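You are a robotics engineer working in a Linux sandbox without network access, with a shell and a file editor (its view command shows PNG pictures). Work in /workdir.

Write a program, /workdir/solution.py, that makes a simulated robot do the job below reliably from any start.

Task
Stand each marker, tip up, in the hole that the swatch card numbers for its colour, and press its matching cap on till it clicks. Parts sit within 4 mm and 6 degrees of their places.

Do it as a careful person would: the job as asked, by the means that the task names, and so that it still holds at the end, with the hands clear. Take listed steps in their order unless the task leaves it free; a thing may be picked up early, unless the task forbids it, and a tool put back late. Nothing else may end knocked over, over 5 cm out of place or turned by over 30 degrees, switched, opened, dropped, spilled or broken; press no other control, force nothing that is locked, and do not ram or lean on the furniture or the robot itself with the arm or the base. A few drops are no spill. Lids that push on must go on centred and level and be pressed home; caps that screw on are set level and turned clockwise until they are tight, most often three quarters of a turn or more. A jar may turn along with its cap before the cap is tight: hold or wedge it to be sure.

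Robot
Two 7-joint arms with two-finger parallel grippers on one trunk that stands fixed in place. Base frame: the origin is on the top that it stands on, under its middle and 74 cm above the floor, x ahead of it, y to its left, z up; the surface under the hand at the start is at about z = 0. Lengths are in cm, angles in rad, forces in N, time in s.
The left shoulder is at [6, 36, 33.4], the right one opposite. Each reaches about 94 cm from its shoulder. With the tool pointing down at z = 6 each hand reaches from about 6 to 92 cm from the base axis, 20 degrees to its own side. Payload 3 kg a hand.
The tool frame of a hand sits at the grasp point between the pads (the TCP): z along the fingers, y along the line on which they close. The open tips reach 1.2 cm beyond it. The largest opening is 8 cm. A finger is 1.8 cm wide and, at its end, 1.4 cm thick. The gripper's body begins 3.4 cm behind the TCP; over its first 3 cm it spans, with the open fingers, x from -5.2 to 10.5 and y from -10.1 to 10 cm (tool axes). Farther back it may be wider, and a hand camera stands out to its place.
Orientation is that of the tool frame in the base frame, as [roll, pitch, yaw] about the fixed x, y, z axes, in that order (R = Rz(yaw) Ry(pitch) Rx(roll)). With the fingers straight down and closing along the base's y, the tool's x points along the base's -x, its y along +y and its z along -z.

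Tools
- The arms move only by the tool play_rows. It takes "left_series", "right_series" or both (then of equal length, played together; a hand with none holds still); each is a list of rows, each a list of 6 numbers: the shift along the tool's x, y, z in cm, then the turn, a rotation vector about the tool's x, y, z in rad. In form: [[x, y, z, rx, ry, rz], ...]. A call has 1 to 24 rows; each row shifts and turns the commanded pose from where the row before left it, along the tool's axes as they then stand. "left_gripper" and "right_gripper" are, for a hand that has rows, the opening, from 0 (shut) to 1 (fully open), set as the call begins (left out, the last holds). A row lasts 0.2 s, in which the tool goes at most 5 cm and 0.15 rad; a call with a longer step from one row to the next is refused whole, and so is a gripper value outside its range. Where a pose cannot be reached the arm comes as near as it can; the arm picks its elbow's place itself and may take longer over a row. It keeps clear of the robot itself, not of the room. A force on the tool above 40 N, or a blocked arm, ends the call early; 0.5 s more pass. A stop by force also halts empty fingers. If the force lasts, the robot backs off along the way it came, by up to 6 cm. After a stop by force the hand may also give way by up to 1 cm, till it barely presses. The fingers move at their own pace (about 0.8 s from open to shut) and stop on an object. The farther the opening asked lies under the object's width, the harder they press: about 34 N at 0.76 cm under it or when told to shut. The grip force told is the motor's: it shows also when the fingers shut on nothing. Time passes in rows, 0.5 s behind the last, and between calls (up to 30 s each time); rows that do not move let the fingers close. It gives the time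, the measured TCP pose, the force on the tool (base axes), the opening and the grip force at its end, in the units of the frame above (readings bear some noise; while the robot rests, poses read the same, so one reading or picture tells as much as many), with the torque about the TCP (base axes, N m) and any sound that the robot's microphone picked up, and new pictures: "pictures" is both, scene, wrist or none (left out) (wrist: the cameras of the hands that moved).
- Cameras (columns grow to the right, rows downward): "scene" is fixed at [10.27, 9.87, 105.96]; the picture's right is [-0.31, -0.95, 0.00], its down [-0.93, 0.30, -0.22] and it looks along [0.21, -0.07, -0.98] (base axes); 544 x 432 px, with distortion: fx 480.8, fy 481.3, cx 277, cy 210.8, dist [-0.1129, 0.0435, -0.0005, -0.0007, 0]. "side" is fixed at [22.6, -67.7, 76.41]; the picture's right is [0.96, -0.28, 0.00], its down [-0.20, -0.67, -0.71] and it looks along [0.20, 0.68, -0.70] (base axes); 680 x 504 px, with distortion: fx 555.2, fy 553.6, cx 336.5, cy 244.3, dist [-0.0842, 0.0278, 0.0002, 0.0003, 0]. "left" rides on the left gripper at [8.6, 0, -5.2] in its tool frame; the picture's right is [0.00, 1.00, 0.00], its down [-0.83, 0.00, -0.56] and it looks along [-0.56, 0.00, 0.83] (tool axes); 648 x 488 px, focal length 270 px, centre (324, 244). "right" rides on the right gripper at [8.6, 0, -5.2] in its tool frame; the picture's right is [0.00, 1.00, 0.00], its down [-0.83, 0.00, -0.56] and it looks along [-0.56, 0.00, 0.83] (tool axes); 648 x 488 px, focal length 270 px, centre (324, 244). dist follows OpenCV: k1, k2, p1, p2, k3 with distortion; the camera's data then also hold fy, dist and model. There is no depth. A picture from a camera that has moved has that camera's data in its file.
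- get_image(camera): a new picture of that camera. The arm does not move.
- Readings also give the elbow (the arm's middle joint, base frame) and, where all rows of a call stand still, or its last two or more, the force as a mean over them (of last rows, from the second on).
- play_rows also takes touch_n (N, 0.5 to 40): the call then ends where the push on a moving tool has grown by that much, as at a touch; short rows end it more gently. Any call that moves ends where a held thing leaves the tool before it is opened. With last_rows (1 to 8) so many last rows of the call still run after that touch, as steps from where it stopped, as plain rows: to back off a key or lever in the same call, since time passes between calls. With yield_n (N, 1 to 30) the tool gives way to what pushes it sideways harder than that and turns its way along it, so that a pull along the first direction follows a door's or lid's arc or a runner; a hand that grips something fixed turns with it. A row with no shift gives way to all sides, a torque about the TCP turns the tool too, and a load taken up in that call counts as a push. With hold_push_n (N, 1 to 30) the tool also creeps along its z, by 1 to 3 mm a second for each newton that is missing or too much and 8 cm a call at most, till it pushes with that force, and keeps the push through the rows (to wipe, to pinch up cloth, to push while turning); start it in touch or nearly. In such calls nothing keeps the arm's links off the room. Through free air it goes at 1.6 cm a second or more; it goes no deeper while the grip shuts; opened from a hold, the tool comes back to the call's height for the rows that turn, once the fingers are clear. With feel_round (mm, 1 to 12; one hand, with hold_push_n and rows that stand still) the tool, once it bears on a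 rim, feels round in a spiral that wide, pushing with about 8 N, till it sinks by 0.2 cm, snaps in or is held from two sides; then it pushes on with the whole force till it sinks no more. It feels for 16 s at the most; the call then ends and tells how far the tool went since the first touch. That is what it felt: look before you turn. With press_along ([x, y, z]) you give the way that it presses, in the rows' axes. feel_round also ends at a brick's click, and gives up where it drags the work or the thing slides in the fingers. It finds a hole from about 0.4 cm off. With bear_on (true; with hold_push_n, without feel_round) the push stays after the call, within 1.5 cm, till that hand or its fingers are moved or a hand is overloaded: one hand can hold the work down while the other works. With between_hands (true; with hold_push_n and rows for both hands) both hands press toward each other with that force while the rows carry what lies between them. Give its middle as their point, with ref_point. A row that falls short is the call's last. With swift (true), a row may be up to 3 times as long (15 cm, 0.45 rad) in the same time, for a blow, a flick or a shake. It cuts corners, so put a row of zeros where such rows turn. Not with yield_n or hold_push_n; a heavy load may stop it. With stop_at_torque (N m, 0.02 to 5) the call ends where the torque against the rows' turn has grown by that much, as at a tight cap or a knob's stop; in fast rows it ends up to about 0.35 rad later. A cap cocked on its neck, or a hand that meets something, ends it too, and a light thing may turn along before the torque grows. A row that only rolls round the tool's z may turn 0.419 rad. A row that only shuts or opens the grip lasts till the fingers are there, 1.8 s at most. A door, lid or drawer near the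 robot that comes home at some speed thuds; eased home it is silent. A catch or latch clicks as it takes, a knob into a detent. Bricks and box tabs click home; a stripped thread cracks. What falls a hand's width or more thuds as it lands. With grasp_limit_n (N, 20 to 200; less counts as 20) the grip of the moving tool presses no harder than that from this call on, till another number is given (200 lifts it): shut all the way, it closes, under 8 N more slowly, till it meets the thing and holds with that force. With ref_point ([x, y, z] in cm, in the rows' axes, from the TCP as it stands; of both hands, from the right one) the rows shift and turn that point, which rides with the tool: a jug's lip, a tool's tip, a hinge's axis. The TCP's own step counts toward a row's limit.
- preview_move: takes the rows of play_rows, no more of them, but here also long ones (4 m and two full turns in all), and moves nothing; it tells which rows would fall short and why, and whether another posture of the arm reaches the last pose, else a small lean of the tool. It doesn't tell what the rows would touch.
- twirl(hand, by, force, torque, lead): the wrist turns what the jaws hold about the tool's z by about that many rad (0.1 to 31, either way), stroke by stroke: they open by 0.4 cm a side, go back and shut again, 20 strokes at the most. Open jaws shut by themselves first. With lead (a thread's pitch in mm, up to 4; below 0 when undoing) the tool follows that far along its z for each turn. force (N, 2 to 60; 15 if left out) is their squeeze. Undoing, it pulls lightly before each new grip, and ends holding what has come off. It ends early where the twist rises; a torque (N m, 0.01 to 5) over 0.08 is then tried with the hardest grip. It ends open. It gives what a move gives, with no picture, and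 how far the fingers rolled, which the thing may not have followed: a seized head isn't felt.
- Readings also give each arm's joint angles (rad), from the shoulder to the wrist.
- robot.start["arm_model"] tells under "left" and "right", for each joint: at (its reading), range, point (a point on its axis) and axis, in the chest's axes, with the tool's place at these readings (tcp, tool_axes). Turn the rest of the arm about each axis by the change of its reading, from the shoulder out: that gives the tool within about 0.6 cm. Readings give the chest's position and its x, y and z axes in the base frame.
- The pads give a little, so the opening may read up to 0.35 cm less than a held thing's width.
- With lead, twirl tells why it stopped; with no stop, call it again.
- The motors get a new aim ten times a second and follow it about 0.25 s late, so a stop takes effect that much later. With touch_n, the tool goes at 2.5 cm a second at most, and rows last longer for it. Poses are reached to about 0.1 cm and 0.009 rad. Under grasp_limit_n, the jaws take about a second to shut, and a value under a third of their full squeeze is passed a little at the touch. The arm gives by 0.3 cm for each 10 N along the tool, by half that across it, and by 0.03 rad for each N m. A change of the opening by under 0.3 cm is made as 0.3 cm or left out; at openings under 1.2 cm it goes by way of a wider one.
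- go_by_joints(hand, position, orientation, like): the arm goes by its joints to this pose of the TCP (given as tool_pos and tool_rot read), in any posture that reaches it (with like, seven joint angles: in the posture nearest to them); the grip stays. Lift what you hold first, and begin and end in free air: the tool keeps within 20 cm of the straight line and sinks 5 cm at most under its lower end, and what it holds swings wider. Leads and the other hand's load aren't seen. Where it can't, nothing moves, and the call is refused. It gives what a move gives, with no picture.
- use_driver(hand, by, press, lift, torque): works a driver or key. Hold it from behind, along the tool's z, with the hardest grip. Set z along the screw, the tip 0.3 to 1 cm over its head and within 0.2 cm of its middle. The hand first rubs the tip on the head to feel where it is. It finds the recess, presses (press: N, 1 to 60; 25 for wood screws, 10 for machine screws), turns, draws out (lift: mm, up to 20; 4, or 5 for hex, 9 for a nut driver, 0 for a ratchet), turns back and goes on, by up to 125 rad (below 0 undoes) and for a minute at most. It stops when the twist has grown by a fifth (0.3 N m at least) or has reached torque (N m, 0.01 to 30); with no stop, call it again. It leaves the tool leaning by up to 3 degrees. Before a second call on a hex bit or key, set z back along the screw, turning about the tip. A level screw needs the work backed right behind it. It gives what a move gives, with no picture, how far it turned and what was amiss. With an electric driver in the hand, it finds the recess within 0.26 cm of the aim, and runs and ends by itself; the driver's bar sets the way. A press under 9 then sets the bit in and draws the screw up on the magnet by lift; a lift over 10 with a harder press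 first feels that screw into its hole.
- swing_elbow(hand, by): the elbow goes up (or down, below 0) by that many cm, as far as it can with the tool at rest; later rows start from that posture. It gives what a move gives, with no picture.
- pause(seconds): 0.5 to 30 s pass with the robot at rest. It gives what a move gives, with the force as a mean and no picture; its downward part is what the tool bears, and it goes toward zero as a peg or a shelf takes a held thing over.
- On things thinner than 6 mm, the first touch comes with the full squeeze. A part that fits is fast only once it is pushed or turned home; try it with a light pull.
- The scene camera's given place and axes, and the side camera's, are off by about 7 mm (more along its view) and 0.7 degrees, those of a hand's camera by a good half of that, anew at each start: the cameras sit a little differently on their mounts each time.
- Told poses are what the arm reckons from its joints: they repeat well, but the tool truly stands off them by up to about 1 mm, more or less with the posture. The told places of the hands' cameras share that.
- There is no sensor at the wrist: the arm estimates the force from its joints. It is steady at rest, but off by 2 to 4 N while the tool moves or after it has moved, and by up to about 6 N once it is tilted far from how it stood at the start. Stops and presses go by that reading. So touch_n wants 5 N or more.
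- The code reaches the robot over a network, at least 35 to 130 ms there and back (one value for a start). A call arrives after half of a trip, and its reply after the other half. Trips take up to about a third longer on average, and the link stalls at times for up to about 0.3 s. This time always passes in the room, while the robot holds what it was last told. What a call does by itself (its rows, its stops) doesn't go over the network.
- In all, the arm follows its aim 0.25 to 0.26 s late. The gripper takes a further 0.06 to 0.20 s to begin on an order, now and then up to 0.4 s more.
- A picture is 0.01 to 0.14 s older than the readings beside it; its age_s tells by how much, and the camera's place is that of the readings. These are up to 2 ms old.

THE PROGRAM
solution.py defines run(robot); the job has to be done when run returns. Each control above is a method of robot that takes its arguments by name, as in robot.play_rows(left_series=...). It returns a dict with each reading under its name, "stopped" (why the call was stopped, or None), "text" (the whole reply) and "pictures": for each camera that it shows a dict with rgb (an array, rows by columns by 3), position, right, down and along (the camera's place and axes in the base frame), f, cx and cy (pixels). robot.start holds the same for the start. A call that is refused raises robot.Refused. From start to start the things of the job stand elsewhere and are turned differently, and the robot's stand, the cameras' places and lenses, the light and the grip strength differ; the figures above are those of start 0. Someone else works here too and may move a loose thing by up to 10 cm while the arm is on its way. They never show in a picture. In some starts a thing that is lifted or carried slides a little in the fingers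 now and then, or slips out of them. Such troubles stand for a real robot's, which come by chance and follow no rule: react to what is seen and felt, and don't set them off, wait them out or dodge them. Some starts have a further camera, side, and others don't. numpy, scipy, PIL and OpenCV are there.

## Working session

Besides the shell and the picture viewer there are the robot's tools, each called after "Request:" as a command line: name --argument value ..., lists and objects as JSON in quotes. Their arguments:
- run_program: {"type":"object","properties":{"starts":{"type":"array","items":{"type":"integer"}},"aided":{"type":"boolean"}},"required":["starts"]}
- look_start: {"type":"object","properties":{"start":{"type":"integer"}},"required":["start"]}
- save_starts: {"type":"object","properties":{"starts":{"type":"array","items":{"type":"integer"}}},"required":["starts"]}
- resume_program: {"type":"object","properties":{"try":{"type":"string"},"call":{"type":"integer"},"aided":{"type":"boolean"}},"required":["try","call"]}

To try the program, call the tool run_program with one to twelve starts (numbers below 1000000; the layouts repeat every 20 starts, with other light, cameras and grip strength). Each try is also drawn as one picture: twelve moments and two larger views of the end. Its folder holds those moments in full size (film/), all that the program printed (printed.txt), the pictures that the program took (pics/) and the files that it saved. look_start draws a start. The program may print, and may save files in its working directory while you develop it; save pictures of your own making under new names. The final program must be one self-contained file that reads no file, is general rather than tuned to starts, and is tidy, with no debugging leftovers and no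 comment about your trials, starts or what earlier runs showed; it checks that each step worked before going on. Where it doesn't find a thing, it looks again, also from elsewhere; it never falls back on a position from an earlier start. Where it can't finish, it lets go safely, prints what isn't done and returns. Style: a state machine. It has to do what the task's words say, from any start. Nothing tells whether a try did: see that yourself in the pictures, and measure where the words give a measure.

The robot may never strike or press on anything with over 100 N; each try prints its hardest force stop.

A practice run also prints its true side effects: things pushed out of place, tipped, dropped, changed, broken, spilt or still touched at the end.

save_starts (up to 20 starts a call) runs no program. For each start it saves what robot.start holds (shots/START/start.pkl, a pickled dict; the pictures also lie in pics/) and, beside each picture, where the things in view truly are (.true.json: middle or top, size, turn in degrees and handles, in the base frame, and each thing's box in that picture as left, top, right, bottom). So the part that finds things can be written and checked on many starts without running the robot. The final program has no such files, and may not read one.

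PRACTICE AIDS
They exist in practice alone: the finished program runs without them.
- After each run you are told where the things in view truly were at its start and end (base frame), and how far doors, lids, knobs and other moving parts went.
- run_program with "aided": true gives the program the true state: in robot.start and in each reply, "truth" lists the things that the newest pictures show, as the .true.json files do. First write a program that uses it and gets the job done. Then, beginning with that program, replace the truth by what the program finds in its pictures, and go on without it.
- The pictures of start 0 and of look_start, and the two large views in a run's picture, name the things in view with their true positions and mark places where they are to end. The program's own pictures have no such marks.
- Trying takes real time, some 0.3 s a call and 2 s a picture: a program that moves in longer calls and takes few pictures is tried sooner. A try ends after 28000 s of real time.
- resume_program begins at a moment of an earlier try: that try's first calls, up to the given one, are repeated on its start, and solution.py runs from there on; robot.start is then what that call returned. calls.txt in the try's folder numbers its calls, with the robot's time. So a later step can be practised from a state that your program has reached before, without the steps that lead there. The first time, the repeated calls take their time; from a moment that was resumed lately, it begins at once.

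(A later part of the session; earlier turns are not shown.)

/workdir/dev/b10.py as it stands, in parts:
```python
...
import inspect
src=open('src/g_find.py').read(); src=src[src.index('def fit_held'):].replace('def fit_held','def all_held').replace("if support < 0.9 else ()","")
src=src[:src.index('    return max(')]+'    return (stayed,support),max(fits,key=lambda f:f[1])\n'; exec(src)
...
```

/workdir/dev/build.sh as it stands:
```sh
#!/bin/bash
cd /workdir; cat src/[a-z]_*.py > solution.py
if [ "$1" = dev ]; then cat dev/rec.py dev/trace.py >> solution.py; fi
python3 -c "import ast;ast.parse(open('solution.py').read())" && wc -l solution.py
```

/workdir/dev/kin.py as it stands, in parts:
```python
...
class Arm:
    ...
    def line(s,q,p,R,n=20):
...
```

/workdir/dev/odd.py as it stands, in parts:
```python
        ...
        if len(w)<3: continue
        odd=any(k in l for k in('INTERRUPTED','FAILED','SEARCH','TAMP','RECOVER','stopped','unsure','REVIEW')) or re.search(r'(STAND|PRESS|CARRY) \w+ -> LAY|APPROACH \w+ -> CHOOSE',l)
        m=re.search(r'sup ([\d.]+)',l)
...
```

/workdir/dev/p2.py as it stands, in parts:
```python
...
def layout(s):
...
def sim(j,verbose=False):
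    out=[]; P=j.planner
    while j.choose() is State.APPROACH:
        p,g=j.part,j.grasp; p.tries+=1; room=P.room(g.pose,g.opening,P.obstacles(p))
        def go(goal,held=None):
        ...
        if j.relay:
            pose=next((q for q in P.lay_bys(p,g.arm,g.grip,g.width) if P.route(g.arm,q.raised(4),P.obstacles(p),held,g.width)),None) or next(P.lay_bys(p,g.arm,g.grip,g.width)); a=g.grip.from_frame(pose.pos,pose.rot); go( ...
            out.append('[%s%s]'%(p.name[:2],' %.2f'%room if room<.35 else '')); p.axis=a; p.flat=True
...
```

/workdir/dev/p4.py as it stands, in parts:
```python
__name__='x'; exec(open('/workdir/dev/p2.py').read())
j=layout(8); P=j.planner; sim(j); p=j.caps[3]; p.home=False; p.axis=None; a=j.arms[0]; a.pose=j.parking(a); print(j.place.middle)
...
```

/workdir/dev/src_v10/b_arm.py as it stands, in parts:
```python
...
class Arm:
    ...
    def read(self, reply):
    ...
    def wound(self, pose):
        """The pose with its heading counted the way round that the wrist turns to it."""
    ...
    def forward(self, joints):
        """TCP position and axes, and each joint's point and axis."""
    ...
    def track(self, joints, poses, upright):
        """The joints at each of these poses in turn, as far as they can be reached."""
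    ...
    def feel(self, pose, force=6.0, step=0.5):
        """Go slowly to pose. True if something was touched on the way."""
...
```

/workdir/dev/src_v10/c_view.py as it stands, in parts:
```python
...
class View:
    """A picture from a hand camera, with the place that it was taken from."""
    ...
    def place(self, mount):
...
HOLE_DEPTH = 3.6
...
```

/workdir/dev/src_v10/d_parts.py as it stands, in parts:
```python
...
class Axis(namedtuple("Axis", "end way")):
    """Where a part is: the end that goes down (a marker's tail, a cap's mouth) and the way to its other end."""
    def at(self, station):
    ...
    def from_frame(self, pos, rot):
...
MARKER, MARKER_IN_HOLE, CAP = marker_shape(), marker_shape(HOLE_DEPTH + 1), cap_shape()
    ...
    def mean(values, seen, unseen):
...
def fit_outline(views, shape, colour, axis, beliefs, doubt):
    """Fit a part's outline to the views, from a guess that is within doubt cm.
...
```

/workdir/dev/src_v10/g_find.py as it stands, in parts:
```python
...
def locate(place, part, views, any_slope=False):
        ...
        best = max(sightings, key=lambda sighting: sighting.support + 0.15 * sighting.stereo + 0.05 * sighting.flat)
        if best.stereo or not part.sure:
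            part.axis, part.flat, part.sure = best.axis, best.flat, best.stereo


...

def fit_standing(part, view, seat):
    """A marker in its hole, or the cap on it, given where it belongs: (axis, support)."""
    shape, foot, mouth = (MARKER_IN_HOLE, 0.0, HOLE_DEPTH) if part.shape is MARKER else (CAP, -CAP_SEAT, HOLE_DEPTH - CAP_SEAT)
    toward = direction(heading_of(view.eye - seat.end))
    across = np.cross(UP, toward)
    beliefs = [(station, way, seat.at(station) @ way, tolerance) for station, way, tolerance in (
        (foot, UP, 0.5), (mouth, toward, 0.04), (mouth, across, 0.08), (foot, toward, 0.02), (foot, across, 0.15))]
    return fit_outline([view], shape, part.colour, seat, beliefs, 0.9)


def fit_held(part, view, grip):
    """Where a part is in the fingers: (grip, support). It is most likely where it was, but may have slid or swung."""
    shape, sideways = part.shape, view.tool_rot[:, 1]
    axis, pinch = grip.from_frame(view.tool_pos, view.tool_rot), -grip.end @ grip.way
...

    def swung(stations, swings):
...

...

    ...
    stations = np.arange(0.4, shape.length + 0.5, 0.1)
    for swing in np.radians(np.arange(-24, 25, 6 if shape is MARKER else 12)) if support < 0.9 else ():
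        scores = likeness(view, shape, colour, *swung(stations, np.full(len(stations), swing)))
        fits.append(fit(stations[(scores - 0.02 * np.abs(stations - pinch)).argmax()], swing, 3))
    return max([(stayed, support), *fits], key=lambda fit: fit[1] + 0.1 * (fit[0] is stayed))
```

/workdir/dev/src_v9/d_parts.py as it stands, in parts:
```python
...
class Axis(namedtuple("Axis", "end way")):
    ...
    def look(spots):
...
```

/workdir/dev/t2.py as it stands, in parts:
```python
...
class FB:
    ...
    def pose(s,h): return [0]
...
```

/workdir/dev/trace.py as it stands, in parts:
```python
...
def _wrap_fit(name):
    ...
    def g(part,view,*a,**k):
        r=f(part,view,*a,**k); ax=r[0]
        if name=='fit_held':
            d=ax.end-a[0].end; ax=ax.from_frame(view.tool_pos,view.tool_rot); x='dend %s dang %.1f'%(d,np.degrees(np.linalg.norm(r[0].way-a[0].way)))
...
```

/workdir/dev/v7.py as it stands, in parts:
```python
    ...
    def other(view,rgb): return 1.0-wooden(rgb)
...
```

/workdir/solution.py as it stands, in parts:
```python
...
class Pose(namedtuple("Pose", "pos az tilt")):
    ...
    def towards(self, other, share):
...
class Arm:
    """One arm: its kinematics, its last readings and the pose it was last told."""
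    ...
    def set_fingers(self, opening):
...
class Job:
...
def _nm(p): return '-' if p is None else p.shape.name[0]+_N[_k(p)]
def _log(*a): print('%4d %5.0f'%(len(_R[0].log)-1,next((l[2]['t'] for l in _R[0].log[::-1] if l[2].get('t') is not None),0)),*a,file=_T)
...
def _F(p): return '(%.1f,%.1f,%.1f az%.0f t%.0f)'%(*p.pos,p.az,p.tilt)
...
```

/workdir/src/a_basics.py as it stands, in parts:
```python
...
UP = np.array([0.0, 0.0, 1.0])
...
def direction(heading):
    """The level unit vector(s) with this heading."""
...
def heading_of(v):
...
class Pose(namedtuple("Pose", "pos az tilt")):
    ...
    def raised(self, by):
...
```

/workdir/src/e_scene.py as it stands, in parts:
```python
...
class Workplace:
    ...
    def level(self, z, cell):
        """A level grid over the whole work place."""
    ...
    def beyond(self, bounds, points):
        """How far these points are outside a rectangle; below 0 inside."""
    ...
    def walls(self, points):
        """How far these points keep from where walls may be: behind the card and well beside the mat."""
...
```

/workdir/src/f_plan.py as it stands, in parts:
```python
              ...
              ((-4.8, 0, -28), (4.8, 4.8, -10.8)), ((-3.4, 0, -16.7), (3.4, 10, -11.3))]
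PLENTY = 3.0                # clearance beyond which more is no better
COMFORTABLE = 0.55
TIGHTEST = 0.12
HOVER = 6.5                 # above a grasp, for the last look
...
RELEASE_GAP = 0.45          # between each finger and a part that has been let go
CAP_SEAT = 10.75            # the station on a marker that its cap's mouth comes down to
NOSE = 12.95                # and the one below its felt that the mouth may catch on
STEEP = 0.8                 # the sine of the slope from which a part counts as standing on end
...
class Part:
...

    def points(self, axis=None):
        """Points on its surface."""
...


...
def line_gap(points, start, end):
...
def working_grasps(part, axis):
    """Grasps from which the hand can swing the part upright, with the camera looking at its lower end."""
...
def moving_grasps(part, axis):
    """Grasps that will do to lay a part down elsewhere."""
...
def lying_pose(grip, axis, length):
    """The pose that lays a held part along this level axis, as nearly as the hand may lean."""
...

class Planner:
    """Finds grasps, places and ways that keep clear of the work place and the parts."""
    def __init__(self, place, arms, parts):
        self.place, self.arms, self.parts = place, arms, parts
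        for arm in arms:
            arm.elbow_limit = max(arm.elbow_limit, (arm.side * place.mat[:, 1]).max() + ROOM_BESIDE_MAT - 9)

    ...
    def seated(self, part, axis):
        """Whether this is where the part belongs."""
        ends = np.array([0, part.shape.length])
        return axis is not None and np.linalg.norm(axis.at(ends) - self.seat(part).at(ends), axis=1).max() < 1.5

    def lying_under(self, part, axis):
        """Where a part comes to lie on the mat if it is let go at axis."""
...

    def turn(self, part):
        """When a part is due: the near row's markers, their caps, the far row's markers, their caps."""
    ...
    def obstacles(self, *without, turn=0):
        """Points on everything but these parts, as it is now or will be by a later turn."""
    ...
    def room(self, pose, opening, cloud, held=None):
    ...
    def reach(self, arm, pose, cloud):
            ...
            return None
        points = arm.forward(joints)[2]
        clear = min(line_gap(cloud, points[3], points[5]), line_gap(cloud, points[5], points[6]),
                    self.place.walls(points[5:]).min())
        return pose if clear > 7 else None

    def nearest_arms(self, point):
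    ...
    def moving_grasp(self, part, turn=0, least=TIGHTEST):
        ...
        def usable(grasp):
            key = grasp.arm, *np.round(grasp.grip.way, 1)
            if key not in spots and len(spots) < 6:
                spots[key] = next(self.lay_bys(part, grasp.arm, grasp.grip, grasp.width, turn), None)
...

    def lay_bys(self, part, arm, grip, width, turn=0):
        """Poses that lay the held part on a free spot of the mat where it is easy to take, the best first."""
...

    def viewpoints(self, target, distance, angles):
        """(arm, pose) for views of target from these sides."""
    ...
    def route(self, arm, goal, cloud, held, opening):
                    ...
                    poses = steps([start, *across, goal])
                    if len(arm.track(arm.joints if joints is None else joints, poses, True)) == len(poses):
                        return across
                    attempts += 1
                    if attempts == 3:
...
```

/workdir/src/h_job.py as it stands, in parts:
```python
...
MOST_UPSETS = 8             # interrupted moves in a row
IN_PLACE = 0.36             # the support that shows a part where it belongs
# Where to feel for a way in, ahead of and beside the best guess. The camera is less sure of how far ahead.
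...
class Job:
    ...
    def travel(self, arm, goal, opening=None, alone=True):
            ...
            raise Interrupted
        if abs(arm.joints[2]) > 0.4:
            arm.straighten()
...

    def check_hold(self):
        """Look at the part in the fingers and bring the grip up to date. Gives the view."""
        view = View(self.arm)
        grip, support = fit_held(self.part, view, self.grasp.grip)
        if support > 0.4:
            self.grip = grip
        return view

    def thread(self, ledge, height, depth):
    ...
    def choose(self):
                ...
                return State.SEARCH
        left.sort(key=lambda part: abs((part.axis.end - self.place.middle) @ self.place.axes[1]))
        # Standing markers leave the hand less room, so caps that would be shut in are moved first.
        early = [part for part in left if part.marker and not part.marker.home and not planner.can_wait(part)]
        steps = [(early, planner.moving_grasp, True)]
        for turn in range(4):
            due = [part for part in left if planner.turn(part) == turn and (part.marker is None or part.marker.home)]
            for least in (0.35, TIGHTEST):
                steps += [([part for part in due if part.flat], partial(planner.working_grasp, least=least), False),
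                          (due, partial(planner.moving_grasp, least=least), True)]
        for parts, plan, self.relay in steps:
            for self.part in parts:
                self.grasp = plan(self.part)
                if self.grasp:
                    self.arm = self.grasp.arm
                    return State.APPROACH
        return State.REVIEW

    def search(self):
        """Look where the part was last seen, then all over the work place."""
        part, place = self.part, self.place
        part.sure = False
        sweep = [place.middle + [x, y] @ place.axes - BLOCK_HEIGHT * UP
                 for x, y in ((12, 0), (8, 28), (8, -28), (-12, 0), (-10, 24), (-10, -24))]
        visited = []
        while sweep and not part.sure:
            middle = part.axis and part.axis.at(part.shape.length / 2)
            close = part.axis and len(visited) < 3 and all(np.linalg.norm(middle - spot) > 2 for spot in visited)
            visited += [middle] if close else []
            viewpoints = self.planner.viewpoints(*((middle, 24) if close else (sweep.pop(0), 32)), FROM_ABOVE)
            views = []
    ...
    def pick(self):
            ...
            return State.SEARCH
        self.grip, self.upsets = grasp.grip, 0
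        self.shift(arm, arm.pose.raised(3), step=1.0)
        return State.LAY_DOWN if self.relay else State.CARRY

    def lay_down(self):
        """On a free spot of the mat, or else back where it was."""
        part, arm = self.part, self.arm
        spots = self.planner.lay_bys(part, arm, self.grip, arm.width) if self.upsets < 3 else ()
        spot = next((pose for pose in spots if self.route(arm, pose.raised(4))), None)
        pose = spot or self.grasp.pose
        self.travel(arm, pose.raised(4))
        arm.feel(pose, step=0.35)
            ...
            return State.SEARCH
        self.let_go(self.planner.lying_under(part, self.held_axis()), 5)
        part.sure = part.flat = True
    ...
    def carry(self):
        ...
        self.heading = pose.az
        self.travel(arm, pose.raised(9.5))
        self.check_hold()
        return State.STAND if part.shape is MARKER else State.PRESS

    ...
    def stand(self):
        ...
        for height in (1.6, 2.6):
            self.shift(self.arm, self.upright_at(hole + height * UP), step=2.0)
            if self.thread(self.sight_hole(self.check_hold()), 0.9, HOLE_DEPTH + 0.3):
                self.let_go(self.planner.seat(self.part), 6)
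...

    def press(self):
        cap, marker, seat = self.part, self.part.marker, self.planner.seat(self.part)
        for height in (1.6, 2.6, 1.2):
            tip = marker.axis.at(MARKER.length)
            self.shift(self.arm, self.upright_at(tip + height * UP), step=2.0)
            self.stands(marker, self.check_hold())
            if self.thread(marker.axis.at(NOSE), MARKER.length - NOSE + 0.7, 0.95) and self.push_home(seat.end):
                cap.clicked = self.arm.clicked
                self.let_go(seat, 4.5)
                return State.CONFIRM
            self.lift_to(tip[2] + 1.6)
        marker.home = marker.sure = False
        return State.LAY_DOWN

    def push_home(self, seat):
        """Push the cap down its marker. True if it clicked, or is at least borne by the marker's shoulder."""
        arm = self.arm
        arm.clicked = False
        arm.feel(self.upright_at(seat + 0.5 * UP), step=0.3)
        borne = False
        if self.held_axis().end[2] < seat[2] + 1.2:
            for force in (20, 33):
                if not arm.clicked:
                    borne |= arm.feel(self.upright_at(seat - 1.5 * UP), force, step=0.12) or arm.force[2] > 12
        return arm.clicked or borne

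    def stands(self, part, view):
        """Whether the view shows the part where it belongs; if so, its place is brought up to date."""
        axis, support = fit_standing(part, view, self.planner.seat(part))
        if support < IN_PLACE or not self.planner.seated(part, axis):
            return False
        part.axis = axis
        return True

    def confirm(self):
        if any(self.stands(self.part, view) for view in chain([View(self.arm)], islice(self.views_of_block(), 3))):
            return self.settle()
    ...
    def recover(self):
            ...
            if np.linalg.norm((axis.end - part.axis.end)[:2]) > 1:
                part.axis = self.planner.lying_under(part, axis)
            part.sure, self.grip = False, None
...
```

```bash
cd /workdir; export OMP_NUM_THREADS=1; cp -r src dev/src_v11; python3 - <<'E'
import re
def sub(f,a,b):
    s=open(f).read(); assert s.count(a)==1,(f,a,s.count(a)); open(f,'w').write(s.replace(a,b))
g='src/g_find.py'; h='src/h_job.py'; p='src/f_plan.py'; d='src/d_parts.py'
sub(g,"""        if best.stereo or not part.sure:
            part.axis""","""        unmoved = part.sure and part.flat and part.near(best.axis, 0.8)
        if not unmoved and (best.stereo or not part.sure):
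            part.axis""")
sub(p,"""    def points(self, axis=None):""","""    def near(self, axis, distance):
        \"\"\"Whether both of its ends are within this distance of where they would be at axis.\"\"\"
        ends = np.array([0, self.shape.length])
        return self.axis is not None and np.linalg.norm(self.axis.at(ends) - axis.at(ends), axis=1).max() < distance

    def points(self, axis=None):""")
sub(g,'''def fit_standing(part, view, seat):
    """A marker in its hole, or the cap on it, given where it belongs: (axis, support)."""
    shape, foot, mouth = (MARKER_IN_HOLE, 0.0, HOLE_DEPTH) if part.shape is MARKER else (CAP, -CAP_SEAT, HOLE_DEPTH - CAP_SEAT)
    toward = direction(heading_of(view.eye - seat.end))
    across = np.cross(UP, toward)
    beliefs = [(station, way, seat.at(station) @ way, tolerance) for station, way, tolerance in (
        (foot, UP, 0.5), (mouth, toward, 0.04), (mouth, across, 0.08), (foot, toward, 0.02), (foot, across, 0.15))]
    return fit_outline([view], shape, part.colour, seat, beliefs, 0.9)
''','''def fit_standing(part, views, seat):
    """A marker in its hole, or the cap on it, given where it belongs: (axis, support).

    It mostly stands upright. A lean towards the camera is believed only where two views show it plainly.
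    """
    shape, foot = (MARKER_IN_HOLE, 0.0) if part.shape is MARKER else (CAP, -CAP_SEAT)
    toward = direction(heading_of(views[-1].eye - seat.end))
    across, mouth = np.cross(UP, toward), foot + HOLE_DEPTH

    def fit(views, at_mouth, at_foot):
        beliefs = [(station, way, seat.at(station) @ way, tolerance) for station, way, tolerance in (
            (foot, UP, 0.5), (mouth, toward, at_mouth), (mouth, across, 0.08), (foot, toward, at_foot), (foot, across, 0.15))]
        return fit_outline(views, shape, part.colour, seat, beliefs, 0.9)

    if len(views) > 1:
        axis, support = fit(views, 0.08, 0.15)
        if abs((axis.at(shape.length) - seat.end) @ toward) > 0.38:
            return axis, support
    return fit(views[-1:], 0.04, 0.02)
''')
sub(g,'''def fit_held(part, view, grip):
    """Where a part is in the fingers: (grip, support). It is most likely where it was, but may have slid or swung."""
''','''def fit_held(part, view, grip, margin):
    """Where a part is in the fingers: (grip, support). It has slid or swung only if that fits better by this margin."""
''')
sub(g,"if support < 0.9 else ():","if support + margin < 1 else ():")
sub(g,"fit[1] + 0.1 * (fit[0] is stayed)","fit[1] + margin * (fit[0] is stayed)")
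# job
sub(h,'''    def check_hold(self):
        """Look at the part in the fingers and bring the grip up to date. Gives the view."""
        view = View(self.arm)
        grip, support = fit_held(self.part, view, self.grasp.grip)
        if support > 0.4:
            self.grip = grip
        return view
''','''    def line_up(self, spot, height, margin):
        """Bring the part down over a spot in two steps, and see at each how it sits in the fingers. Gives the views."""
        views = []
        for rise in (FIRST_LOOK, height):
            self.shift(self.arm, self.upright_at(spot + rise * UP), step=2.0)
            views.append(View(self.arm))
            grip, support = fit_held(self.part, views[-1], self.grasp.grip, margin)
            if support > 0.4:
                self.grip = grip
        return views
''')
sub(h,"IN_PLACE = 0.36 ","FIRST_LOOK = 5.9            # from a part's lower end down to the hole or the tip that it goes to\nIN_PLACE = 0.36 ")
sub(h,'''        self.travel(arm, pose.raised(9.5))
        self.check_hold()
''','''        self.travel(arm, pose.raised(HOLE_DEPTH + FIRST_LOOK))
''')
sub(h,'''            self.shift(self.arm, self.upright_at(hole + height * UP), step=2.0)
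            if self.thread(self.sight_hole(self.check_hold()), 0.9, HOLE_DEPTH + 0.3):''','''            views = self.line_up(hole, height, 0.1)
            if self.thread(self.sight_hole(views[-1]), 0.9, HOLE_DEPTH + 0.3):''')
s=open(h).read(); a=s.index("    def press(self):"); b=s.index("    def confirm(self):")
s=s[:a]+'''    def press(self):
        """Only the last attempt leaves a cap on its marker that has not clicked."""
        cap, marker, seat = self.part, self.part.marker, self.planner.seat(self.part)
        for height, margin, last in ((1.6, 0.3, False), (2.2, 0.12, False), (1.2, 0.2, True)):
            tip = marker.axis.at(MARKER.length)
            self.stands(marker, *self.line_up(tip, height, margin))
            self.arm.clicked = False
            borne = self.thread(marker.axis.at(NOSE), MARKER.length - NOSE + 0.7, 0.95) and self.push_home(seat.end)
            if self.arm.clicked or (borne and last):
                cap.clicked = self.arm.clicked
                self.let_go(seat, 4.5)
                return State.CONFIRM
            self.lift_to(tip[2] + 1.6)
        marker.home = marker.sure = False
        return State.LAY_DOWN

    def push_home(self, seat):
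        """Push the cap down its marker until it clicks. True if it is borne there."""
        arm = self.arm
        arm.feel(self.upright_at(seat + 0.5 * UP), step=0.3)
        borne = False
        if self.held_axis().end[2] < seat[2] + 1.2:
            for force in (20, 33):
                if not arm.clicked:
                    borne |= arm.feel(self.upright_at(seat - 1.5 * UP), force, step=0.12) or arm.force[2] > 12
        return borne

    def stands(self, part, *views):
        """Whether these views show the part where it belongs; if so, its place is brought up to date."""
        axis, support = fit_standing(part, views, self.planner.seat(part))
        if support < IN_PLACE or not self.planner.seated(part, axis):
            return False
        part.axis = axis
        return True

'''+s[b:]
a=s.index("        left.sort(key"); b=s.index("    def search(self):")
s=s[:a]+'''        left.sort(key=lambda part: abs((part.axis.end - self.place.middle) @ self.place.axes[1]))
        # Standing markers leave the hand less room, so caps that would be shut in are moved first.
        early = [part for part in left if part.marker and not part.marker.home and not planner.can_wait(part)]
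        if self.take_one(early, planner.moving_grasp, relay=True):
            return State.APPROACH
        for turn in range(4):
            due = [part for part in left if planner.turn(part) == turn and (part.marker is None or part.marker.home)]
            ready = [part for part in due if part.flat or (part.shape is MARKER and abs(part.axis.way[2]) < STEEP)]
            for least in (0.35, TIGHTEST):
                if (self.take_one(ready, partial(planner.working_grasp, least=least), relay=False)
                        or self.take_one(due, partial(planner.moving_grasp, least=least), relay=True)):
                    return State.APPROACH
            # What is passed over now is harder to place later, so it gets another look.
            for self.part in due:
                if self.part.tries < 3:
                    self.part.tries = 3
                    return State.SEARCH
        return State.REVIEW

    def take_one(self, parts, plan, relay):
        """Settle on the first of these parts for which plan finds a grasp. False if there is none."""
        for part in parts:
            grasp = plan(part)
            if grasp:
                self.part, self.grasp, self.arm, self.relay = part, grasp, grasp.arm, relay
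                return True
        return False

'''+s[b:]
open(h,'w').write(s)
sub(h,"if abs(arm.joints[2]) > 0.4:","if abs(arm.joints[2]) > 0.15:")
# forearm
sub(p,'''        points = arm.forward(joints)[2]
        clear = min(line_gap(cloud, points[3], points[5]), line_gap(cloud, points[5], points[6]),
                    self.place.walls(points[5:]).min())
        return pose if clear > 7 else None
''','''        return pose if self.forearm_room(arm, joints, cloud) > 1.5 else None

    def forearm_room(self, arm, joints, cloud):
        """The clearance of the forearm, which bulges to one side at the wrist."""
        points, axes = arm.forward(joints)[2:]
        elbow, wrist, flange = points[3], points[5], points[6]
        bulge = wrist - arm.side * FOREARM_BULGE * axes[5]
        gaps = [line_gap(cloud, *line) for line in ((elbow, wrist), (elbow, bulge), (bulge, wrist), (wrist, flange))]
        return min(*gaps, self.place.walls(np.array([wrist, flange, bulge])).min()) - FOREARM_RADIUS
''')
sub(p,"PLENTY = 3.0 ","FOREARM_RADIUS, FOREARM_BULGE = 5.5, 7.5\nPLENTY = 3.0 ")
sub(p,'''                    if len(arm.track(arm.joints if joints is None else joints, poses, True)) == len(poses):
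                        return across
''','''                    postures = arm.track(arm.joints if joints is None else joints, poses, True)
                    if len(postures) == len(poses) and all(self.forearm_room(arm, p, cloud) > 0.7 for p in postures[2:]):
                        return across
''')
s=open(p).read()
s=s.replace('''        ends = np.array([0, part.shape.length])
        return axis is not None and np.linalg.norm(axis.at(ends) - self.seat(part).at(ends), axis=1).max() < 1.5
''','''        return axis is not None and part.shift(axis, self.seat(part)) < 1.5
''')
a=s.index("    def near(self"); b=s.index("    def points(self, axis")
s=s[:a]+'''    def shift(self, axis, other):
        """How far its ends would move at most from one axis to another."""
        ends = np.array([0, self.shape.length])
        return np.linalg.norm(axis.at(ends) - other.at(ends), axis=1).max()

'''+s[b:]
open(p,'w').write(s)
sub(g,"part.near(best.axis, 0.8)","part.shift(part.axis, best.axis) < 0.8")
t='dev/trace.py'
sub(t,"        r=f(part,view,*a,**k); ax=r[0]\n","        r=f(part,view,*a,**k); ax=r[0]\n")
sub('dev/p2.py',"""    while j.choose() is State.APPROACH:
""","""    while True:
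        st=j.choose()
        if st is State.SEARCH: out.append('S(%s)'%j.part.name); continue
        if st is not State.APPROACH: break
""")
E
grep -n "HOLE_DEPTH =\|^HOLE_DEPTH\|BLOCK_HEIGHT =" src/*; (python3 dev/p2.py 0 1 2 3 4 5 6 7 8 9 > dev/o1.txt 2>&1 &); timeout 570 python3 dev/p2.py 10 11 12 13 14 15 16 17 18 19 > dev/o2.txt 2>&1; cut -c1-330 dev/o1.txt dev/o2.txt
```

```text
src/c_view.py:122:HOLE_DEPTH = 3.6
src/c_view.py:123:BLOCK_HEIGHT = 4.2
0 12s mred l t33 s10.7 r0.39 az0 r3.00; mora r t33 s10.7 r0.39 az360 r1.46; cpin r t25 s3.7 r0.39 az360 r1.89; [re] mblu r t33 s10.7 r0.39 az360 r3.00; mtea l t33 s10.7 r0.39 az0 r1.46; [gr] [te] [ye]  []
1 39s [vi 0.19] mred l t33 s10.7 r0.39 az0 r3.00; mora r t33 s10.7 r0.39 az360 r1.46; [pi] [re] mblu r t33 s10.7 r0.39 az360 r3.00; mtea l t33 s10.7 r0.39 az0 r1.46; [gr] [ye] [te] [bl]  []
2 19s mred l t33 s10.7 r0.39 az0 r3.00; mora r t33 s10.7 r0.39 az360 r1.46; cora l t38 s3.3 r0.38 az0 r1.89; [re] mblu r t33 s10.7 r0.39 az360 r3.00; mtea l t33 s10.7 r0.39 az0 r1.46; [ye] [te] [bl] [gr]  []
3 9s [or 0.19] mred l t33 s10.7 r0.37 az0 r3.00; [pi] [vi] mtea l t33 s10.7 r0.37 az0 r1.46; [te]  []
4 26s mred l t33 s10.7 r0.39 az0 r3.00; mora r t33 s10.7 r0.39 az360 r1.46; [re] [or] mblu r t33 s10.7 r0.39 az360 r3.00; mtea l t33 s10.7 r0.39 az0 r1.46; [te] [ye] [gr] [bl]  []
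5 10s mred l t33 s10.7 r0.39 az0 r3.00; mora r t33 s10.7 r0.39 az360 r1.46; [or] [pi] mblu r t33 s10.7 r0.39 az360 r3.00; mtea l t33 s10.7 r0.39 az0 r1.46; cgre l t38 s3.7 r0.35 az0 r1.96; [te] [ye]  []
6 38s [ye 0.25] mred l t33 s10.7 r0.39 az0 r3.00; mora r t33 s10.7 r0.39 az360 r1.46; [pi] [vi] [or] mblu r t33 s10.7 r0.39 az360 r3.00; mtea l t33 s10.7 r0.39 az0 r1.46; [gr] [bl]  []
7 11s [te 0.23] mred l t33 s10.7 r0.39 az0 r3.00; mora r t33 s10.7 r0.39 az360 r1.46; [re] mblu r t33 s10.7 r0.39 az360 r3.00; mtea l t33 s10.7 r0.39 az0 r1.46; [gr] [ye]  []
8 8s mred l t33 s10.7 r0.39 az0 r3.00; mora r t33 s10.7 r0.39 az360 r1.46; [re] [vi] mblu r t33 s10.7 r0.39 az360 r3.00; mtea l t33 s10.7 r0.39 az0 r1.46; [ye]  []
10 10s mred l t33 s10.7 r0.37 az0 r3.00; [or] [vi] [re] mtea l t33 s10.7 r0.37 az0 r1.46; cblu l t45 s3.3 r0.38 az0 r1.14; [ye]  []
11 17s [pi 0.12] mred l t33 s10.7 r0.39 az0 r3.00; mora r t33 s10.7 r0.39 az360 r1.46; cora l t25 s3.3 r0.37 az0 r1.83; mblu r t33 s10.7 r0.39 az360 r3.00; mtea l t33 s10.7 r0.39 az0 r1.46; [te] [bl] [gr] [ye]  []
12 21s [gr 0.27] [pi 0.25] [vi] mred l t33 s10.7 r0.37 az0 r3.00; mtea l t33 s10.7 r0.37 az0 r1.46; [te] [ye]  []
13 19s [bl] mred l t33 s10.7 r0.37 az0 r3.00; [vi] [pi] [or] mtea l t33 s10.7 r0.37 az0 r1.46; [ye] [gr]  []
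14 25s mred l t33 s10.7 r0.39 az0 r3.00; mora r t33 s10.7 r0.39 az360 r1.46; [pi] [re] mblu r t33 s10.7 r0.39 az360 r3.00; mtea l t33 s10.7 r0.39 az0 r1.46; [ye] [te] [bl] [gr]  []
15 22s mred l t33 s10.7 r0.39 az0 r3.00; mora r t33 s10.7 r0.39 az360 r1.46; cora l t25 s2.8 r0.36 az0 r1.29; [pi] [vi] mblu r t33 s10.7 r0.39 az360 r3.00; mtea l t33 s10.7 r0.39 az0 r1.46; [te] [ye] [bl]  []
16 8s mred l t33 s10.7 r0.39 az0 r3.00; mora r t33 s10.7 r0.39 az360 r1.46; [re] [or] mblu r t33 s10.7 r0.39 az360 r3.00; mtea l t33 s10.7 r0.39 az0 r1.46; cblu l t32 s3.3 r0.39 az0 r1.29;  []
17 21s mred l t33 s10.7 r0.39 az0 r3.00; mora r t33 s10.7 r0.39 az360 r1.46; cred l t25 s3.3 r0.38 az0 r1.83; [pi] [vi] [or] mblu r t33 s10.7 r0.39 az360 r3.00; mtea l t33 s10.7 r0.39 az0 r1.46; [bl] [te] [ye]  []
18 26s [bl] mred l t33 s10.7 r0.39 az0 r3.00; mora r t33 s10.7 r0.39 az360 r1.46; [vi] [or] [re] mblu r t33 s10.7 r0.39 az360 r3.00; mtea l t33 s10.7 r0.39 az0 r1.46; [te] [ye] [gr]  []
19 26s mred l t33 s10.7 r0.39 az0 r3.00; mora r t33 s10.7 r0.39 az360 r1.46; [or] [pi] mblu r t33 s10.7 r0.39 az360 r3.00; mtea l t33 s10.7 r0.39 az0 r1.46; [te] [bl] [ye] [gr]  []
```

```bash
cd /workdir; export OMP_NUM_THREADS=1; tail -1 dev/o1.txt | cut -c1-200; cat > dev/p5.py <<'E'
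# a due part lands somewhere at random: can it be finished?
exec(open('/workdir/dev/p2.py').read().split("\nif __name__")[0])
kind,seed,N=sys.argv[1],int(sys.argv[2]),int(sys.argv[3]); rng=np.random.default_rng(seed); R=[]; t0=time.time()
for it in range(N):
    if time.time()-t0>500: break
    s=int(rng.integers(20)); j=layout(s); P=j.planner; W=j.place
    p=(j.markers if kind=='m' else j.caps)[rng.integers(8)]
    for q in P.parts:
        if q is not p and (P.turn(q)<P.turn(p) or P.turn(q)==P.turn(p) and rng.random()<.5): q.axis=P.seat(q); q.home=True
    cloud=P.obstacles(p); tree=cKDTree(cloud[:,:2]); L=p.shape.length
    while True:
        c=W.middle+[rng.uniform(-16,22),rng.uniform(-32,32),0]; w=direction(rng.uniform(0,360)); line=c+np.linspace(-.5,.5,15)[:,None]*L*w
        b=W.beyond(W.mat,line)
        if b.max()<0: z=W.mat_z
        elif b.min()>0.8: z=W.table_z
        else: continue
        if tree.query(line[:,:2])[0].min()>0.75: break
    c[2]=z+p.shape.radius; p.axis=Axis(c-w*L/2,w); p.flat=True; t=time.time(); steps=[]
    for k in range(3):
        g=P.working_grasp(p,least=.35); rel=False
        if not g: g=P.moving_grasp(p,least=.35); rel=True
        if not g: g=P.working_grasp(p); rel=False
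        if not g: g=P.moving_grasp(p); rel=True
        if not g:
            cl=P.obstacles(p); anyg=P.find_grasp(p,p.axis,moving_grasps(p,p.axis),cl,lambda g:True); steps.append('NOSPOT' if anyg else 'NOGRASP'); break
        g.arm.pose=j.parking(g.arm)
        if P.route(g.arm,g.pose.raised(HOVER),P.obstacles(),None,g.opening) is None: steps.append('noroute')
        if not rel: steps.append('ok'); break
        pose=next(P.lay_bys(p,g.arm,g.grip,g.width)); p.axis=P.lying_under(p,g.grip.from_frame(pose.pos,pose.rot)); steps.append('relay')
    R.append(steps[-1]=='ok' and 'noroute' not in steps)
    if not R[-1]: print(s,p.name,'turn',P.turn(p),'J',W.middle[:2].round(0),'off',(c-W.middle)[:2].round(0),'head %.0f'%heading_of(w),steps,'%.0fs'%(time.time()-t),flush=True)
print(kind,np.mean(R),len(R))
E
(python3 dev/p5.py m 1 60 > dev/o1.txt 2>&1 &); timeout 570 python3 dev/p5.py c 1 100 > dev/o2.txt 2>&1; sleep 5; cat dev/o1.txt dev/o2.txt
```

```text
9 23s [te] mred l t33 s10.7 r0.39 az0 r3.00; mora r t33 s10.7 r0.39 az360 r1.46; [vi] [or] [re] mblu r t33 s10.7 r0.39 az360 r3.00; mtea l t33 s10.7 r0.39 az0 r1.46; [bl] [gr]  []
9 orange turn 0 J [27. -1.] off [-12.   8.] head -80 ['NOSPOT'] 1s
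17 blue turn 2 J [32. -6.] off [12. 10.] head 155 ['NOSPOT'] 11s
17 pink turn 0 J [32. -6.] off [ 14. -13.] head -83 ['NOSPOT'] 6s
7 teal turn 2 J [ 32. -11.] off [13.  2.] head -140 ['NOSPOT'] 11s
11 teal turn 2 J [32. -1.] off [ -6. -15.] head 104 ['NOSPOT'] 4s
18 blue turn 2 J [27. -1.] off [-13. -27.] head 98 ['NOGRASP'] 4s
3 yellow turn 2 J [32.  4.] off [ 8. -8.] head -117 ['NOSPOT'] 8s
7 green turn 2 J [ 32. -11.] off [-16. -22.] head -101 ['NOSPOT'] 11s
4 yellow turn 2 J [27. -1.] off [11. 14.] head -70 ['NOSPOT'] 8s
16 blue turn 2 J [27. -1.] off [-12.   1.] head -75 ['NOSPOT'] 7s
9 violet turn 0 J [27. -1.] off [-13. -23.] head -90 ['NOSPOT'] 3s
10 red turn 0 J [ 27. -11.] off [-12.   1.] head 91 ['NOGRASP'] 0s
16 blue turn 2 J [27. -1.] off [ 17. -12.] head 75 ['NOSPOT'] 7s
15 yellow turn 2 J [27.  4.] off [ 9. 27.] head 128 ['NOSPOT'] 4s
12 yellow turn 2 J [32.  4.] off [12.  1.] head 66 ['NOSPOT'] 4s
16 blue turn 2 J [27. -1.] off [-14.  -1.] head 67 ['NOSPOT'] 6s
7 pink turn 0 J [ 32. -11.] off [8. 5.] head -75 ['NOSPOT'] 3s
1 violet turn 0 J [27. -1.] off [8. 4.] head -94 ['NOSPOT'] 5s
19 blue turn 2 J [32. -6.] off [-15.  23.] head 119 ['NOSPOT'] 7s
9 orange turn 0 J [27. -1.] off [9. 5.] head -94 ['NOSPOT'] 5s
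1 orange turn 1 J [27. -1.] off [-13.  30.] head -166 ['NOGRASP'] 4s
0 yellow turn 3 J [32. -1.] off [-15. -27.] head 78 ['NOGRASP'] 4s
19 orange turn 1 J [32. -6.] off [-14. -29.] head 76 ['NOGRASP'] 3s
3 yellow turn 3 J [32.  4.] off [ -1. -13.] head -67 ['NOGRASP'] 2s
8 yellow turn 3 J [27. -1.] off [-15. -26.] head 76 ['NOGRASP'] 3s
12 teal turn 3 J [32.  4.] off [-4. 12.] head -166 ['NOGRASP'] 3s
8 green turn 3 J [27. -1.] off [-13. -28.] head 32 ['NOGRASP'] 5s
17 yellow turn 3 J [32. -6.] off [-11.  16.] head -106 ['NOGRASP'] 0s
7 violet turn 1 J [ 32. -11.] off [-15. -31.] head 118 ['NOGRASP'] 4s
4 yellow turn 3 J [27. -1.] off [-15.  23.] head -14 ['NOGRASP'] 5s
c 0.9 100
```

```bash
cd /workdir; export OMP_NUM_THREADS=1; python3 - <<'E'
def sub(f,a,b):
    s=open(f).read(); assert s.count(a)==1,(f,a,s.count(a)); open(f,'w').write(s.replace(a,b))
p='src/f_plan.py'; h='src/h_job.py'
s=open(p).read(); a=s.index("    def lay_bys(self"); b=s.index("    def viewpoints(self")
s=s[:a]+'''    def free_spots(self, part, cloud):
        """Axes along which the part could lie, the handiest first: on the mat, or for a marker also on the rails."""
        place, shape = self.place, part.shape
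        things = cKDTree(cloud[place.beyond(place.mat, cloud) < -0.3, :2])
        grid = place.level(place.mat_z + shape.radius, 1.2).reshape(-1, 3)
        off = (grid - place.middle) @ place.axes.T
        spots = []
        for heading, cost in {0: 0, 45: 1, -45: 1, 90: 1.5, -90: 1.5}.items():
            way = direction(heading)
            line = grid[:, None] + np.linspace(-0.5, 0.5, 7)[:, None] * shape.length * way
            on_mat = np.nonzero(place.beyond(place.mat, line).max(axis=1) < -1)[0]
            space = things.query(line[on_mat, :, :2])[0].min(axis=1) - shape.radius
            costs = cost + np.abs(off[on_mat, 0] - 12) / 5 + np.abs(grid[on_mat, 1] - part.axis.end[1]) / 30
            spots += [(c + max(3 - s, 0), Axis(ends[0], way)) for c, s, ends in zip(costs, space, line[on_mat]) if s > 1.3]
        for axis in self.rests if shape is MARKER else ():
            above = cloud[cloud[:, 2] > axis.end[2] - 0.3]
            if line_gap(above, *axis.at(np.array([0, shape.length]))) > 2.5 and part.shift(part.axis, axis) > 2:
                spots += [(2 + abs(along), Axis(axis.at(along), axis.way)) for along in (0, -1.2, 1.2)]
        return [axis for _, axis in sorted(spots, key=lambda spot: spot[0])]

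    def lay_bys(self, part, arm, grip, width, turn=0):
        """(pose, axis) that lay the held part on a free spot where it is easy to take, the best first."""
        now, due = self.obstacles(part, turn=turn), self.obstacles(part, turn=self.turn(part))
        tried = []
        for axis in self.free_spots(part, now):
            if any(part.shift(axis, other) < 3.5 for other in tried):
                continue
            pose, usual = lying_pose(grip, axis, part.shape.length), next(working_grasps(part, axis))[1]
            if (self.room(usual.pose.raised(0.8), usual.opening, due) < 0.7
                    or self.room(pose, width + 0.15 + 2 * RELEASE_GAP, now) < 0.4):
                continue
            tried.append(axis)
            if all(self.reach(arm, pose.raised(z), now) for z in (0, 16)):
                if self.working_grasp(part, axis, self.turn(part), 0.45):
                    yield arm.wound(pose), axis
            if len(tried) > 40:
                return

'''+s[b:]
open(p,'w').write(s)
sub(p,"""        self.place, self.arms, self.parts = place, arms, parts
""","""        self.place, self.arms, self.parts = place, arms, parts
        self.rests = []         # where markers lay when they were taken
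""")
sub(h,'''        spot = next((pose for pose in spots if self.route(arm, pose.raised(4))), None)
        pose = spot or self.grasp.pose
''','''        pose, spot = next((both for both in spots if self.route(arm, both[0].raised(4))), (self.grasp.pose, None))
''')
sub(h,"self.let_go(self.planner.lying_under(part, self.held_axis()), 5)","self.let_go(laid_level(part, self.held_axis(), spot.end[2]), 5)")
sub(h,"part.axis = self.planner.lying_under(part, axis)","part.axis = laid_level(part, axis, self.place.mat_z + part.shape.radius)")
sub(h,"""        self.grip, self.upsets = grasp.grip, 0
""","""        self.grip, self.upsets = grasp.grip, 0
        if part.shape is MARKER and part.flat:
            self.planner.rests.append(part.axis)
""")
sub(h,'"""On a free spot of the mat, or else back where it was."""','"""On a free spot, or else back where it was."""')
s=open(p).read(); a=s.index("    def lying_under(self"); b=s.index("    def turn(self, part)")
s=s[:a]+s[b:]
s=s.replace('''class Planner:''','''def laid_level(part, axis, z):
    """Where a part comes to lie, at this height, if it is let go at axis."""
    way, half = direction(heading_of(axis.way)), part.shape.length / 2
    return Axis(axis.at(half) * [1, 1, 0] + z * UP - half * way, way)


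class Planner:''')
open(p,'w').write(s)
sub('dev/p5.py',"pose=next(P.lay_bys(p,g.arm,g.grip,g.width)); p.axis=P.lying_under(p,g.grip.from_frame(pose.pos,pose.rot))","pose,p.axis=next(P.lay_bys(p,g.arm,g.grip,g.width))")
sub('dev/p5.py',"    for q in P.parts:\n","    P.rests=[q.axis for q in j.markers]\n    for q in P.parts:\n")
sub('dev/p2.py',"pose=next((q for q in P.lay_bys(p,g.arm,g.grip,g.width) if","pose=next((q for q,_ in P.lay_bys(p,g.arm,g.grip,g.width) if")
sub('dev/p2.py',"or next(P.lay_bys(p,g.arm,g.grip,g.width));","or next(P.lay_bys(p,g.arm,g.grip,g.width))[0];")
E
(python3 dev/p5.py m 1 60 > dev/o1.txt 2>&1 &); timeout 570 python3 dev/p5.py m 2 60 > dev/o2.txt 2>&1; sleep 30; cat dev/o1.txt dev/o2.txt
```

```text
9 orange turn 0 J [27. -1.] off [-12.   8.] head -80 ['NOSPOT'] 2s
17 pink turn 0 J [32. -6.] off [ 14. -13.] head -83 ['NOSPOT'] 7s
18 blue turn 2 J [27. -1.] off [-13. -27.] head 98 ['NOGRASP'] 5s
3 yellow turn 2 J [32.  4.] off [ 8. -8.] head -117 ['NOSPOT'] 11s
10 red turn 0 J [ 27. -11.] off [-12.   1.] head 91 ['NOGRASP'] 0s
7 pink turn 0 J [ 32. -11.] off [8. 5.] head -75 ['NOSPOT'] 4s
1 violet turn 0 J [27. -1.] off [8. 4.] head -94 ['NOSPOT'] 7s
10 orange turn 0 J [ 27. -11.] off [-12.   4.] head -100 ['NOGRASP'] 0s
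5 red turn 0 J [27.  4.] off [ 9. 12.] head 126 ['NOSPOT'] 4s
2 teal turn 2 J [27. -1.] off [ 8. 24.] head 123 ['NOSPOT'] 4s
12 blue turn 2 J [32.  4.] off [-11.  27.] head -93 ['NOGRASP'] 0s
16 green turn 2 J [27. -1.] off [-14. -28.] head 109 ['NOGRASP'] 2s
4 yellow turn 2 J [27. -1.] off [-11.  -8.] head 98 ['NOGRASP'] 0s
m 0.7833333333333333 60
2 teal turn 2 J [27. -1.] off [ 8. 24.] head 123 ['NOSPOT'] 5s
11 yellow turn 2 J [32. -1.] off [10.  7.] head -67 ['NOSPOT'] 11s
15 red turn 0 J [27.  4.] off [-12. -11.] head -86 ['NOSPOT'] 1s
19 yellow turn 2 J [32. -6.] off [8. 6.] head -105 ['NOSPOT'] 13s
7 violet turn 0 J [ 32. -11.] off [-16. -16.] head 113 ['NOSPOT'] 9s
12 blue turn 2 J [32.  4.] off [-11.  27.] head -93 ['NOGRASP'] 0s
7 blue turn 2 J [ 32. -11.] off [ 13. -11.] head 110 ['NOSPOT'] 13s
7 green turn 2 J [ 32. -11.] off [14. 18.] head -80 ['NOSPOT'] 15s
16 green turn 2 J [27. -1.] off [-14. -28.] head 109 ['NOGRASP'] 6s
4 yellow turn 2 J [27. -1.] off [-11.  -8.] head 98 ['NOGRASP'] 0s
3 violet turn 0 J [32.  4.] off [-14.  -3.] head -91 ['NOSPOT'] 4s
3 yellow turn 2 J [32.  4.] off [16. 13.] head -89 ['NOSPOT'] 8s
m 0.3333333333333333 60
4 pink turn 0 J [27. -1.] off [-16.  26.] head -118 ['NOGRASP'] 3s
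1 red turn 0 J [27. -1.] off [-15.  26.] head 85 ['NOGRASP'] 4s
9 teal turn 2 J [27. -1.] off [  8. -16.] head 98 ['NOSPOT'] 14s
10 red turn 0 J [ 27. -11.] off [-16.  28.] head 63 ['NOSPOT'] 4s
18 pink turn 0 J [27. -1.] off [-13.  30.] head -117 ['NOGRASP'] 4s
19 violet turn 0 J [32. -6.] off [-15. -26.] head -44 ['NOGRASP'] 5s
0 orange turn 0 J [32. -1.] off [-11. -14.] head -84 ['NOGRASP'] 0s
16 violet turn 0 J [27. -1.] off [10. -9.] head 96 ['NOSPOT'] 11s
15 blue turn 2 J [27.  4.] off [-12.   3.] head 93 ['NOGRASP'] 1s
8 yellow turn 2 J [27. -1.] off [ 0. 13.] head -175 ['NOGRASP'] 2s
8 teal turn 2 J [27. -1.] off [-12.  29.] head -101 ['NOGRASP'] 2s
9 green turn 2 J [27. -1.] off [-13. -27.] head 79 ['NOGRASP'] 5s
5 violet turn 0 J [27.  4.] off [6. 0.] head -98 ['NOGRASP'] 1s
1 red turn 0 J [27. -1.] off [-11.  14.] head -81 ['NOGRASP'] 0s
m 0.7666666666666667 60
```

```bash
cd /workdir; export OMP_NUM_THREADS=1; pkill -f p5.py; python3 - <<'E'
def sub(f,a,b):
    s=open(f).read(); assert s.count(a)==1,(f,a,s.count(a)); open(f,'w').write(s.replace(a,b))
p='src/f_plan.py'
sub(p,"len(spots) < 6:","len(spots) < 16:")
sub(p,"""            if all(self.reach(arm, pose.raised(z), now) for z in (0, 16)):
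                if self.working_grasp(part, axis, self.turn(part), 0.45):
                    yield arm.wound(pose), axis
""","""            if all(self.reach(arm, pose.raised(z), now) for z in (0, 12)):
                if self.working_grasp(part, axis, self.turn(part), 0.45 if part.shape is CAP else 0.35):
                    yield arm.wound(pose), axis
""")
E
python3 dev/p5.py m 1 60 > dev/o3.txt 2>&1 & python3 dev/p5.py m 2 60 > dev/o4.txt 2>&1; wait; cat dev/o3.txt dev/o4.txt
```

```text
9 orange turn 0 J [27. -1.] off [-12.   8.] head -80 ['NOSPOT'] 2s
18 blue turn 2 J [27. -1.] off [-13. -27.] head 98 ['NOGRASP'] 4s
3 yellow turn 2 J [32.  4.] off [ 8. -8.] head -117 ['NOSPOT'] 14s
9 violet turn 0 J [27. -1.] off [-13. -23.] head -90 ['NOSPOT'] 3s
10 red turn 0 J [ 27. -11.] off [-12.   1.] head 91 ['NOGRASP'] 0s
7 pink turn 0 J [ 32. -11.] off [8. 5.] head -75 ['NOSPOT'] 3s
1 violet turn 0 J [27. -1.] off [8. 4.] head -94 ['NOSPOT'] 7s
10 orange turn 0 J [ 27. -11.] off [-12.   4.] head -100 ['NOGRASP'] 0s
5 red turn 0 J [27.  4.] off [ 9. 12.] head 126 ['NOSPOT'] 8s
12 blue turn 2 J [32.  4.] off [-11.  27.] head -93 ['NOGRASP'] 0s
16 green turn 2 J [27. -1.] off [-14. -28.] head 109 ['NOGRASP'] 3s
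4 yellow turn 2 J [27. -1.] off [-11.  -8.] head 98 ['NOGRASP'] 0s
m 0.8 60
4 pink turn 0 J [27. -1.] off [-16.  26.] head -118 ['NOGRASP'] 3s
1 red turn 0 J [27. -1.] off [-15.  26.] head 85 ['NOGRASP'] 3s
10 red turn 0 J [ 27. -11.] off [-16.  28.] head 63 ['NOSPOT'] 2s
18 pink turn 0 J [27. -1.] off [-13.  30.] head -117 ['NOGRASP'] 3s
19 violet turn 0 J [32. -6.] off [-15. -26.] head -44 ['NOGRASP'] 3s
0 orange turn 0 J [32. -1.] off [-11. -14.] head -84 ['NOGRASP'] 0s
15 blue turn 2 J [27.  4.] off [-12.   3.] head 93 ['NOGRASP'] 0s
8 yellow turn 2 J [27. -1.] off [ 0. 13.] head -175 ['NOGRASP'] 2s
8 teal turn 2 J [27. -1.] off [-12.  29.] head -101 ['NOGRASP'] 2s
9 green turn 2 J [27. -1.] off [-13. -27.] head 79 ['NOGRASP'] 3s
5 violet turn 0 J [27.  4.] off [6. 0.] head -98 ['NOGRASP'] 1s
1 red turn 0 J [27. -1.] off [-11.  14.] head -81 ['NOGRASP'] 0s
m 0.8 60
```

```bash
cd /workdir; cat > dev/faults.py <<'E'

# ---- practice only: faults of my own making
_F_={'rng':None}
def _faults(job):
    if _F_['rng'] is None:
        g=_F_['rng']=np.random.default_rng(int(abs(job.robot.start['right_tool_pos'][1]*1000+job.robot.start['left_tool_pos'][0]*37000)))
        o=g.permutation(8); _F_.update(drop={job.markers[o[0]],job.markers[o[1]],job.caps[o[2]]},tamp={job.caps[o[3]]},miss={job.caps[o[4]],job.caps[o[5]]})
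    return _F_
_carry=Job.carry
def _c2(s):
    F=_faults(s); _F_['armed']=s.part in F['drop']; F['drop'].discard(s.part)
    try: return _carry(s)
    finally: _F_['armed']=False
Job.carry=_c2
_fly=Arm.fly
def _fly2(s,goal):
    if _F_.get('armed') and s is _R[0].job.arm and _R[0].job.grip is not None and np.linalg.norm((goal.pos-s.pose.pos)[:2])>3:
        _F_['armed']=False; share=_F_['rng'].uniform(0,0.9); _fly(s,s.pose.towards(goal,share)); s.set_fingers(2.2); s.set_fingers(0.0)
        _log('    FAULT drop',_nm(_R[0].job.part),'share %.1f'%share,_F(s.pose)); return False
    return _fly(s,goal)
Arm.fly=_fly2
_press=Job.press
def _pr2(s):
    F=_faults(s)
    if s.part in F['tamp']:
        F['tamp'].discard(s.part); seat=s.planner.seat(s.part); m=s.part.marker; _log('    FAULT unpressed',_nm(s.part))
        s.stands(m,*s.line_up(m.axis.at(14.3),1.6,0.3))
        if s.thread(m.axis.at(NOSE),2.05,0.95):
            s.arm.feel(s.upright_at(seat.end+0.6*UP),step=0.3); s.let_go(seat,4.5); return State.CONFIRM
        s.lift_to(17.6)
    _F_['off']=s.part in F['miss']; F['miss'].discard(s.part)
    return _press(s)
Job.press=_pr2
_thread=Job.thread
def _t2(s,ledge,height,depth):
    if _F_.pop('off',False):
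        d=_F_['rng'].choice([-.9,-.6,.6,.9]); ledge=ledge+d*direction(s.heading); _log('    FAULT miss',_nm(s.part),d)
    return _thread(s,ledge,height,depth)
Job.thread=_t2
E
dev/build.sh dev && cat dev/faults.py >> solution.py && sed -i "s/odd=any(k in l for k in('INTERRUPTED',/odd=any(k in l for k in('FAULT','INTERRUPTED',/" dev/odd.py; python3 -m pyflakes solution.py 2>/dev/null | head
```

```text
2049 solution.py
```

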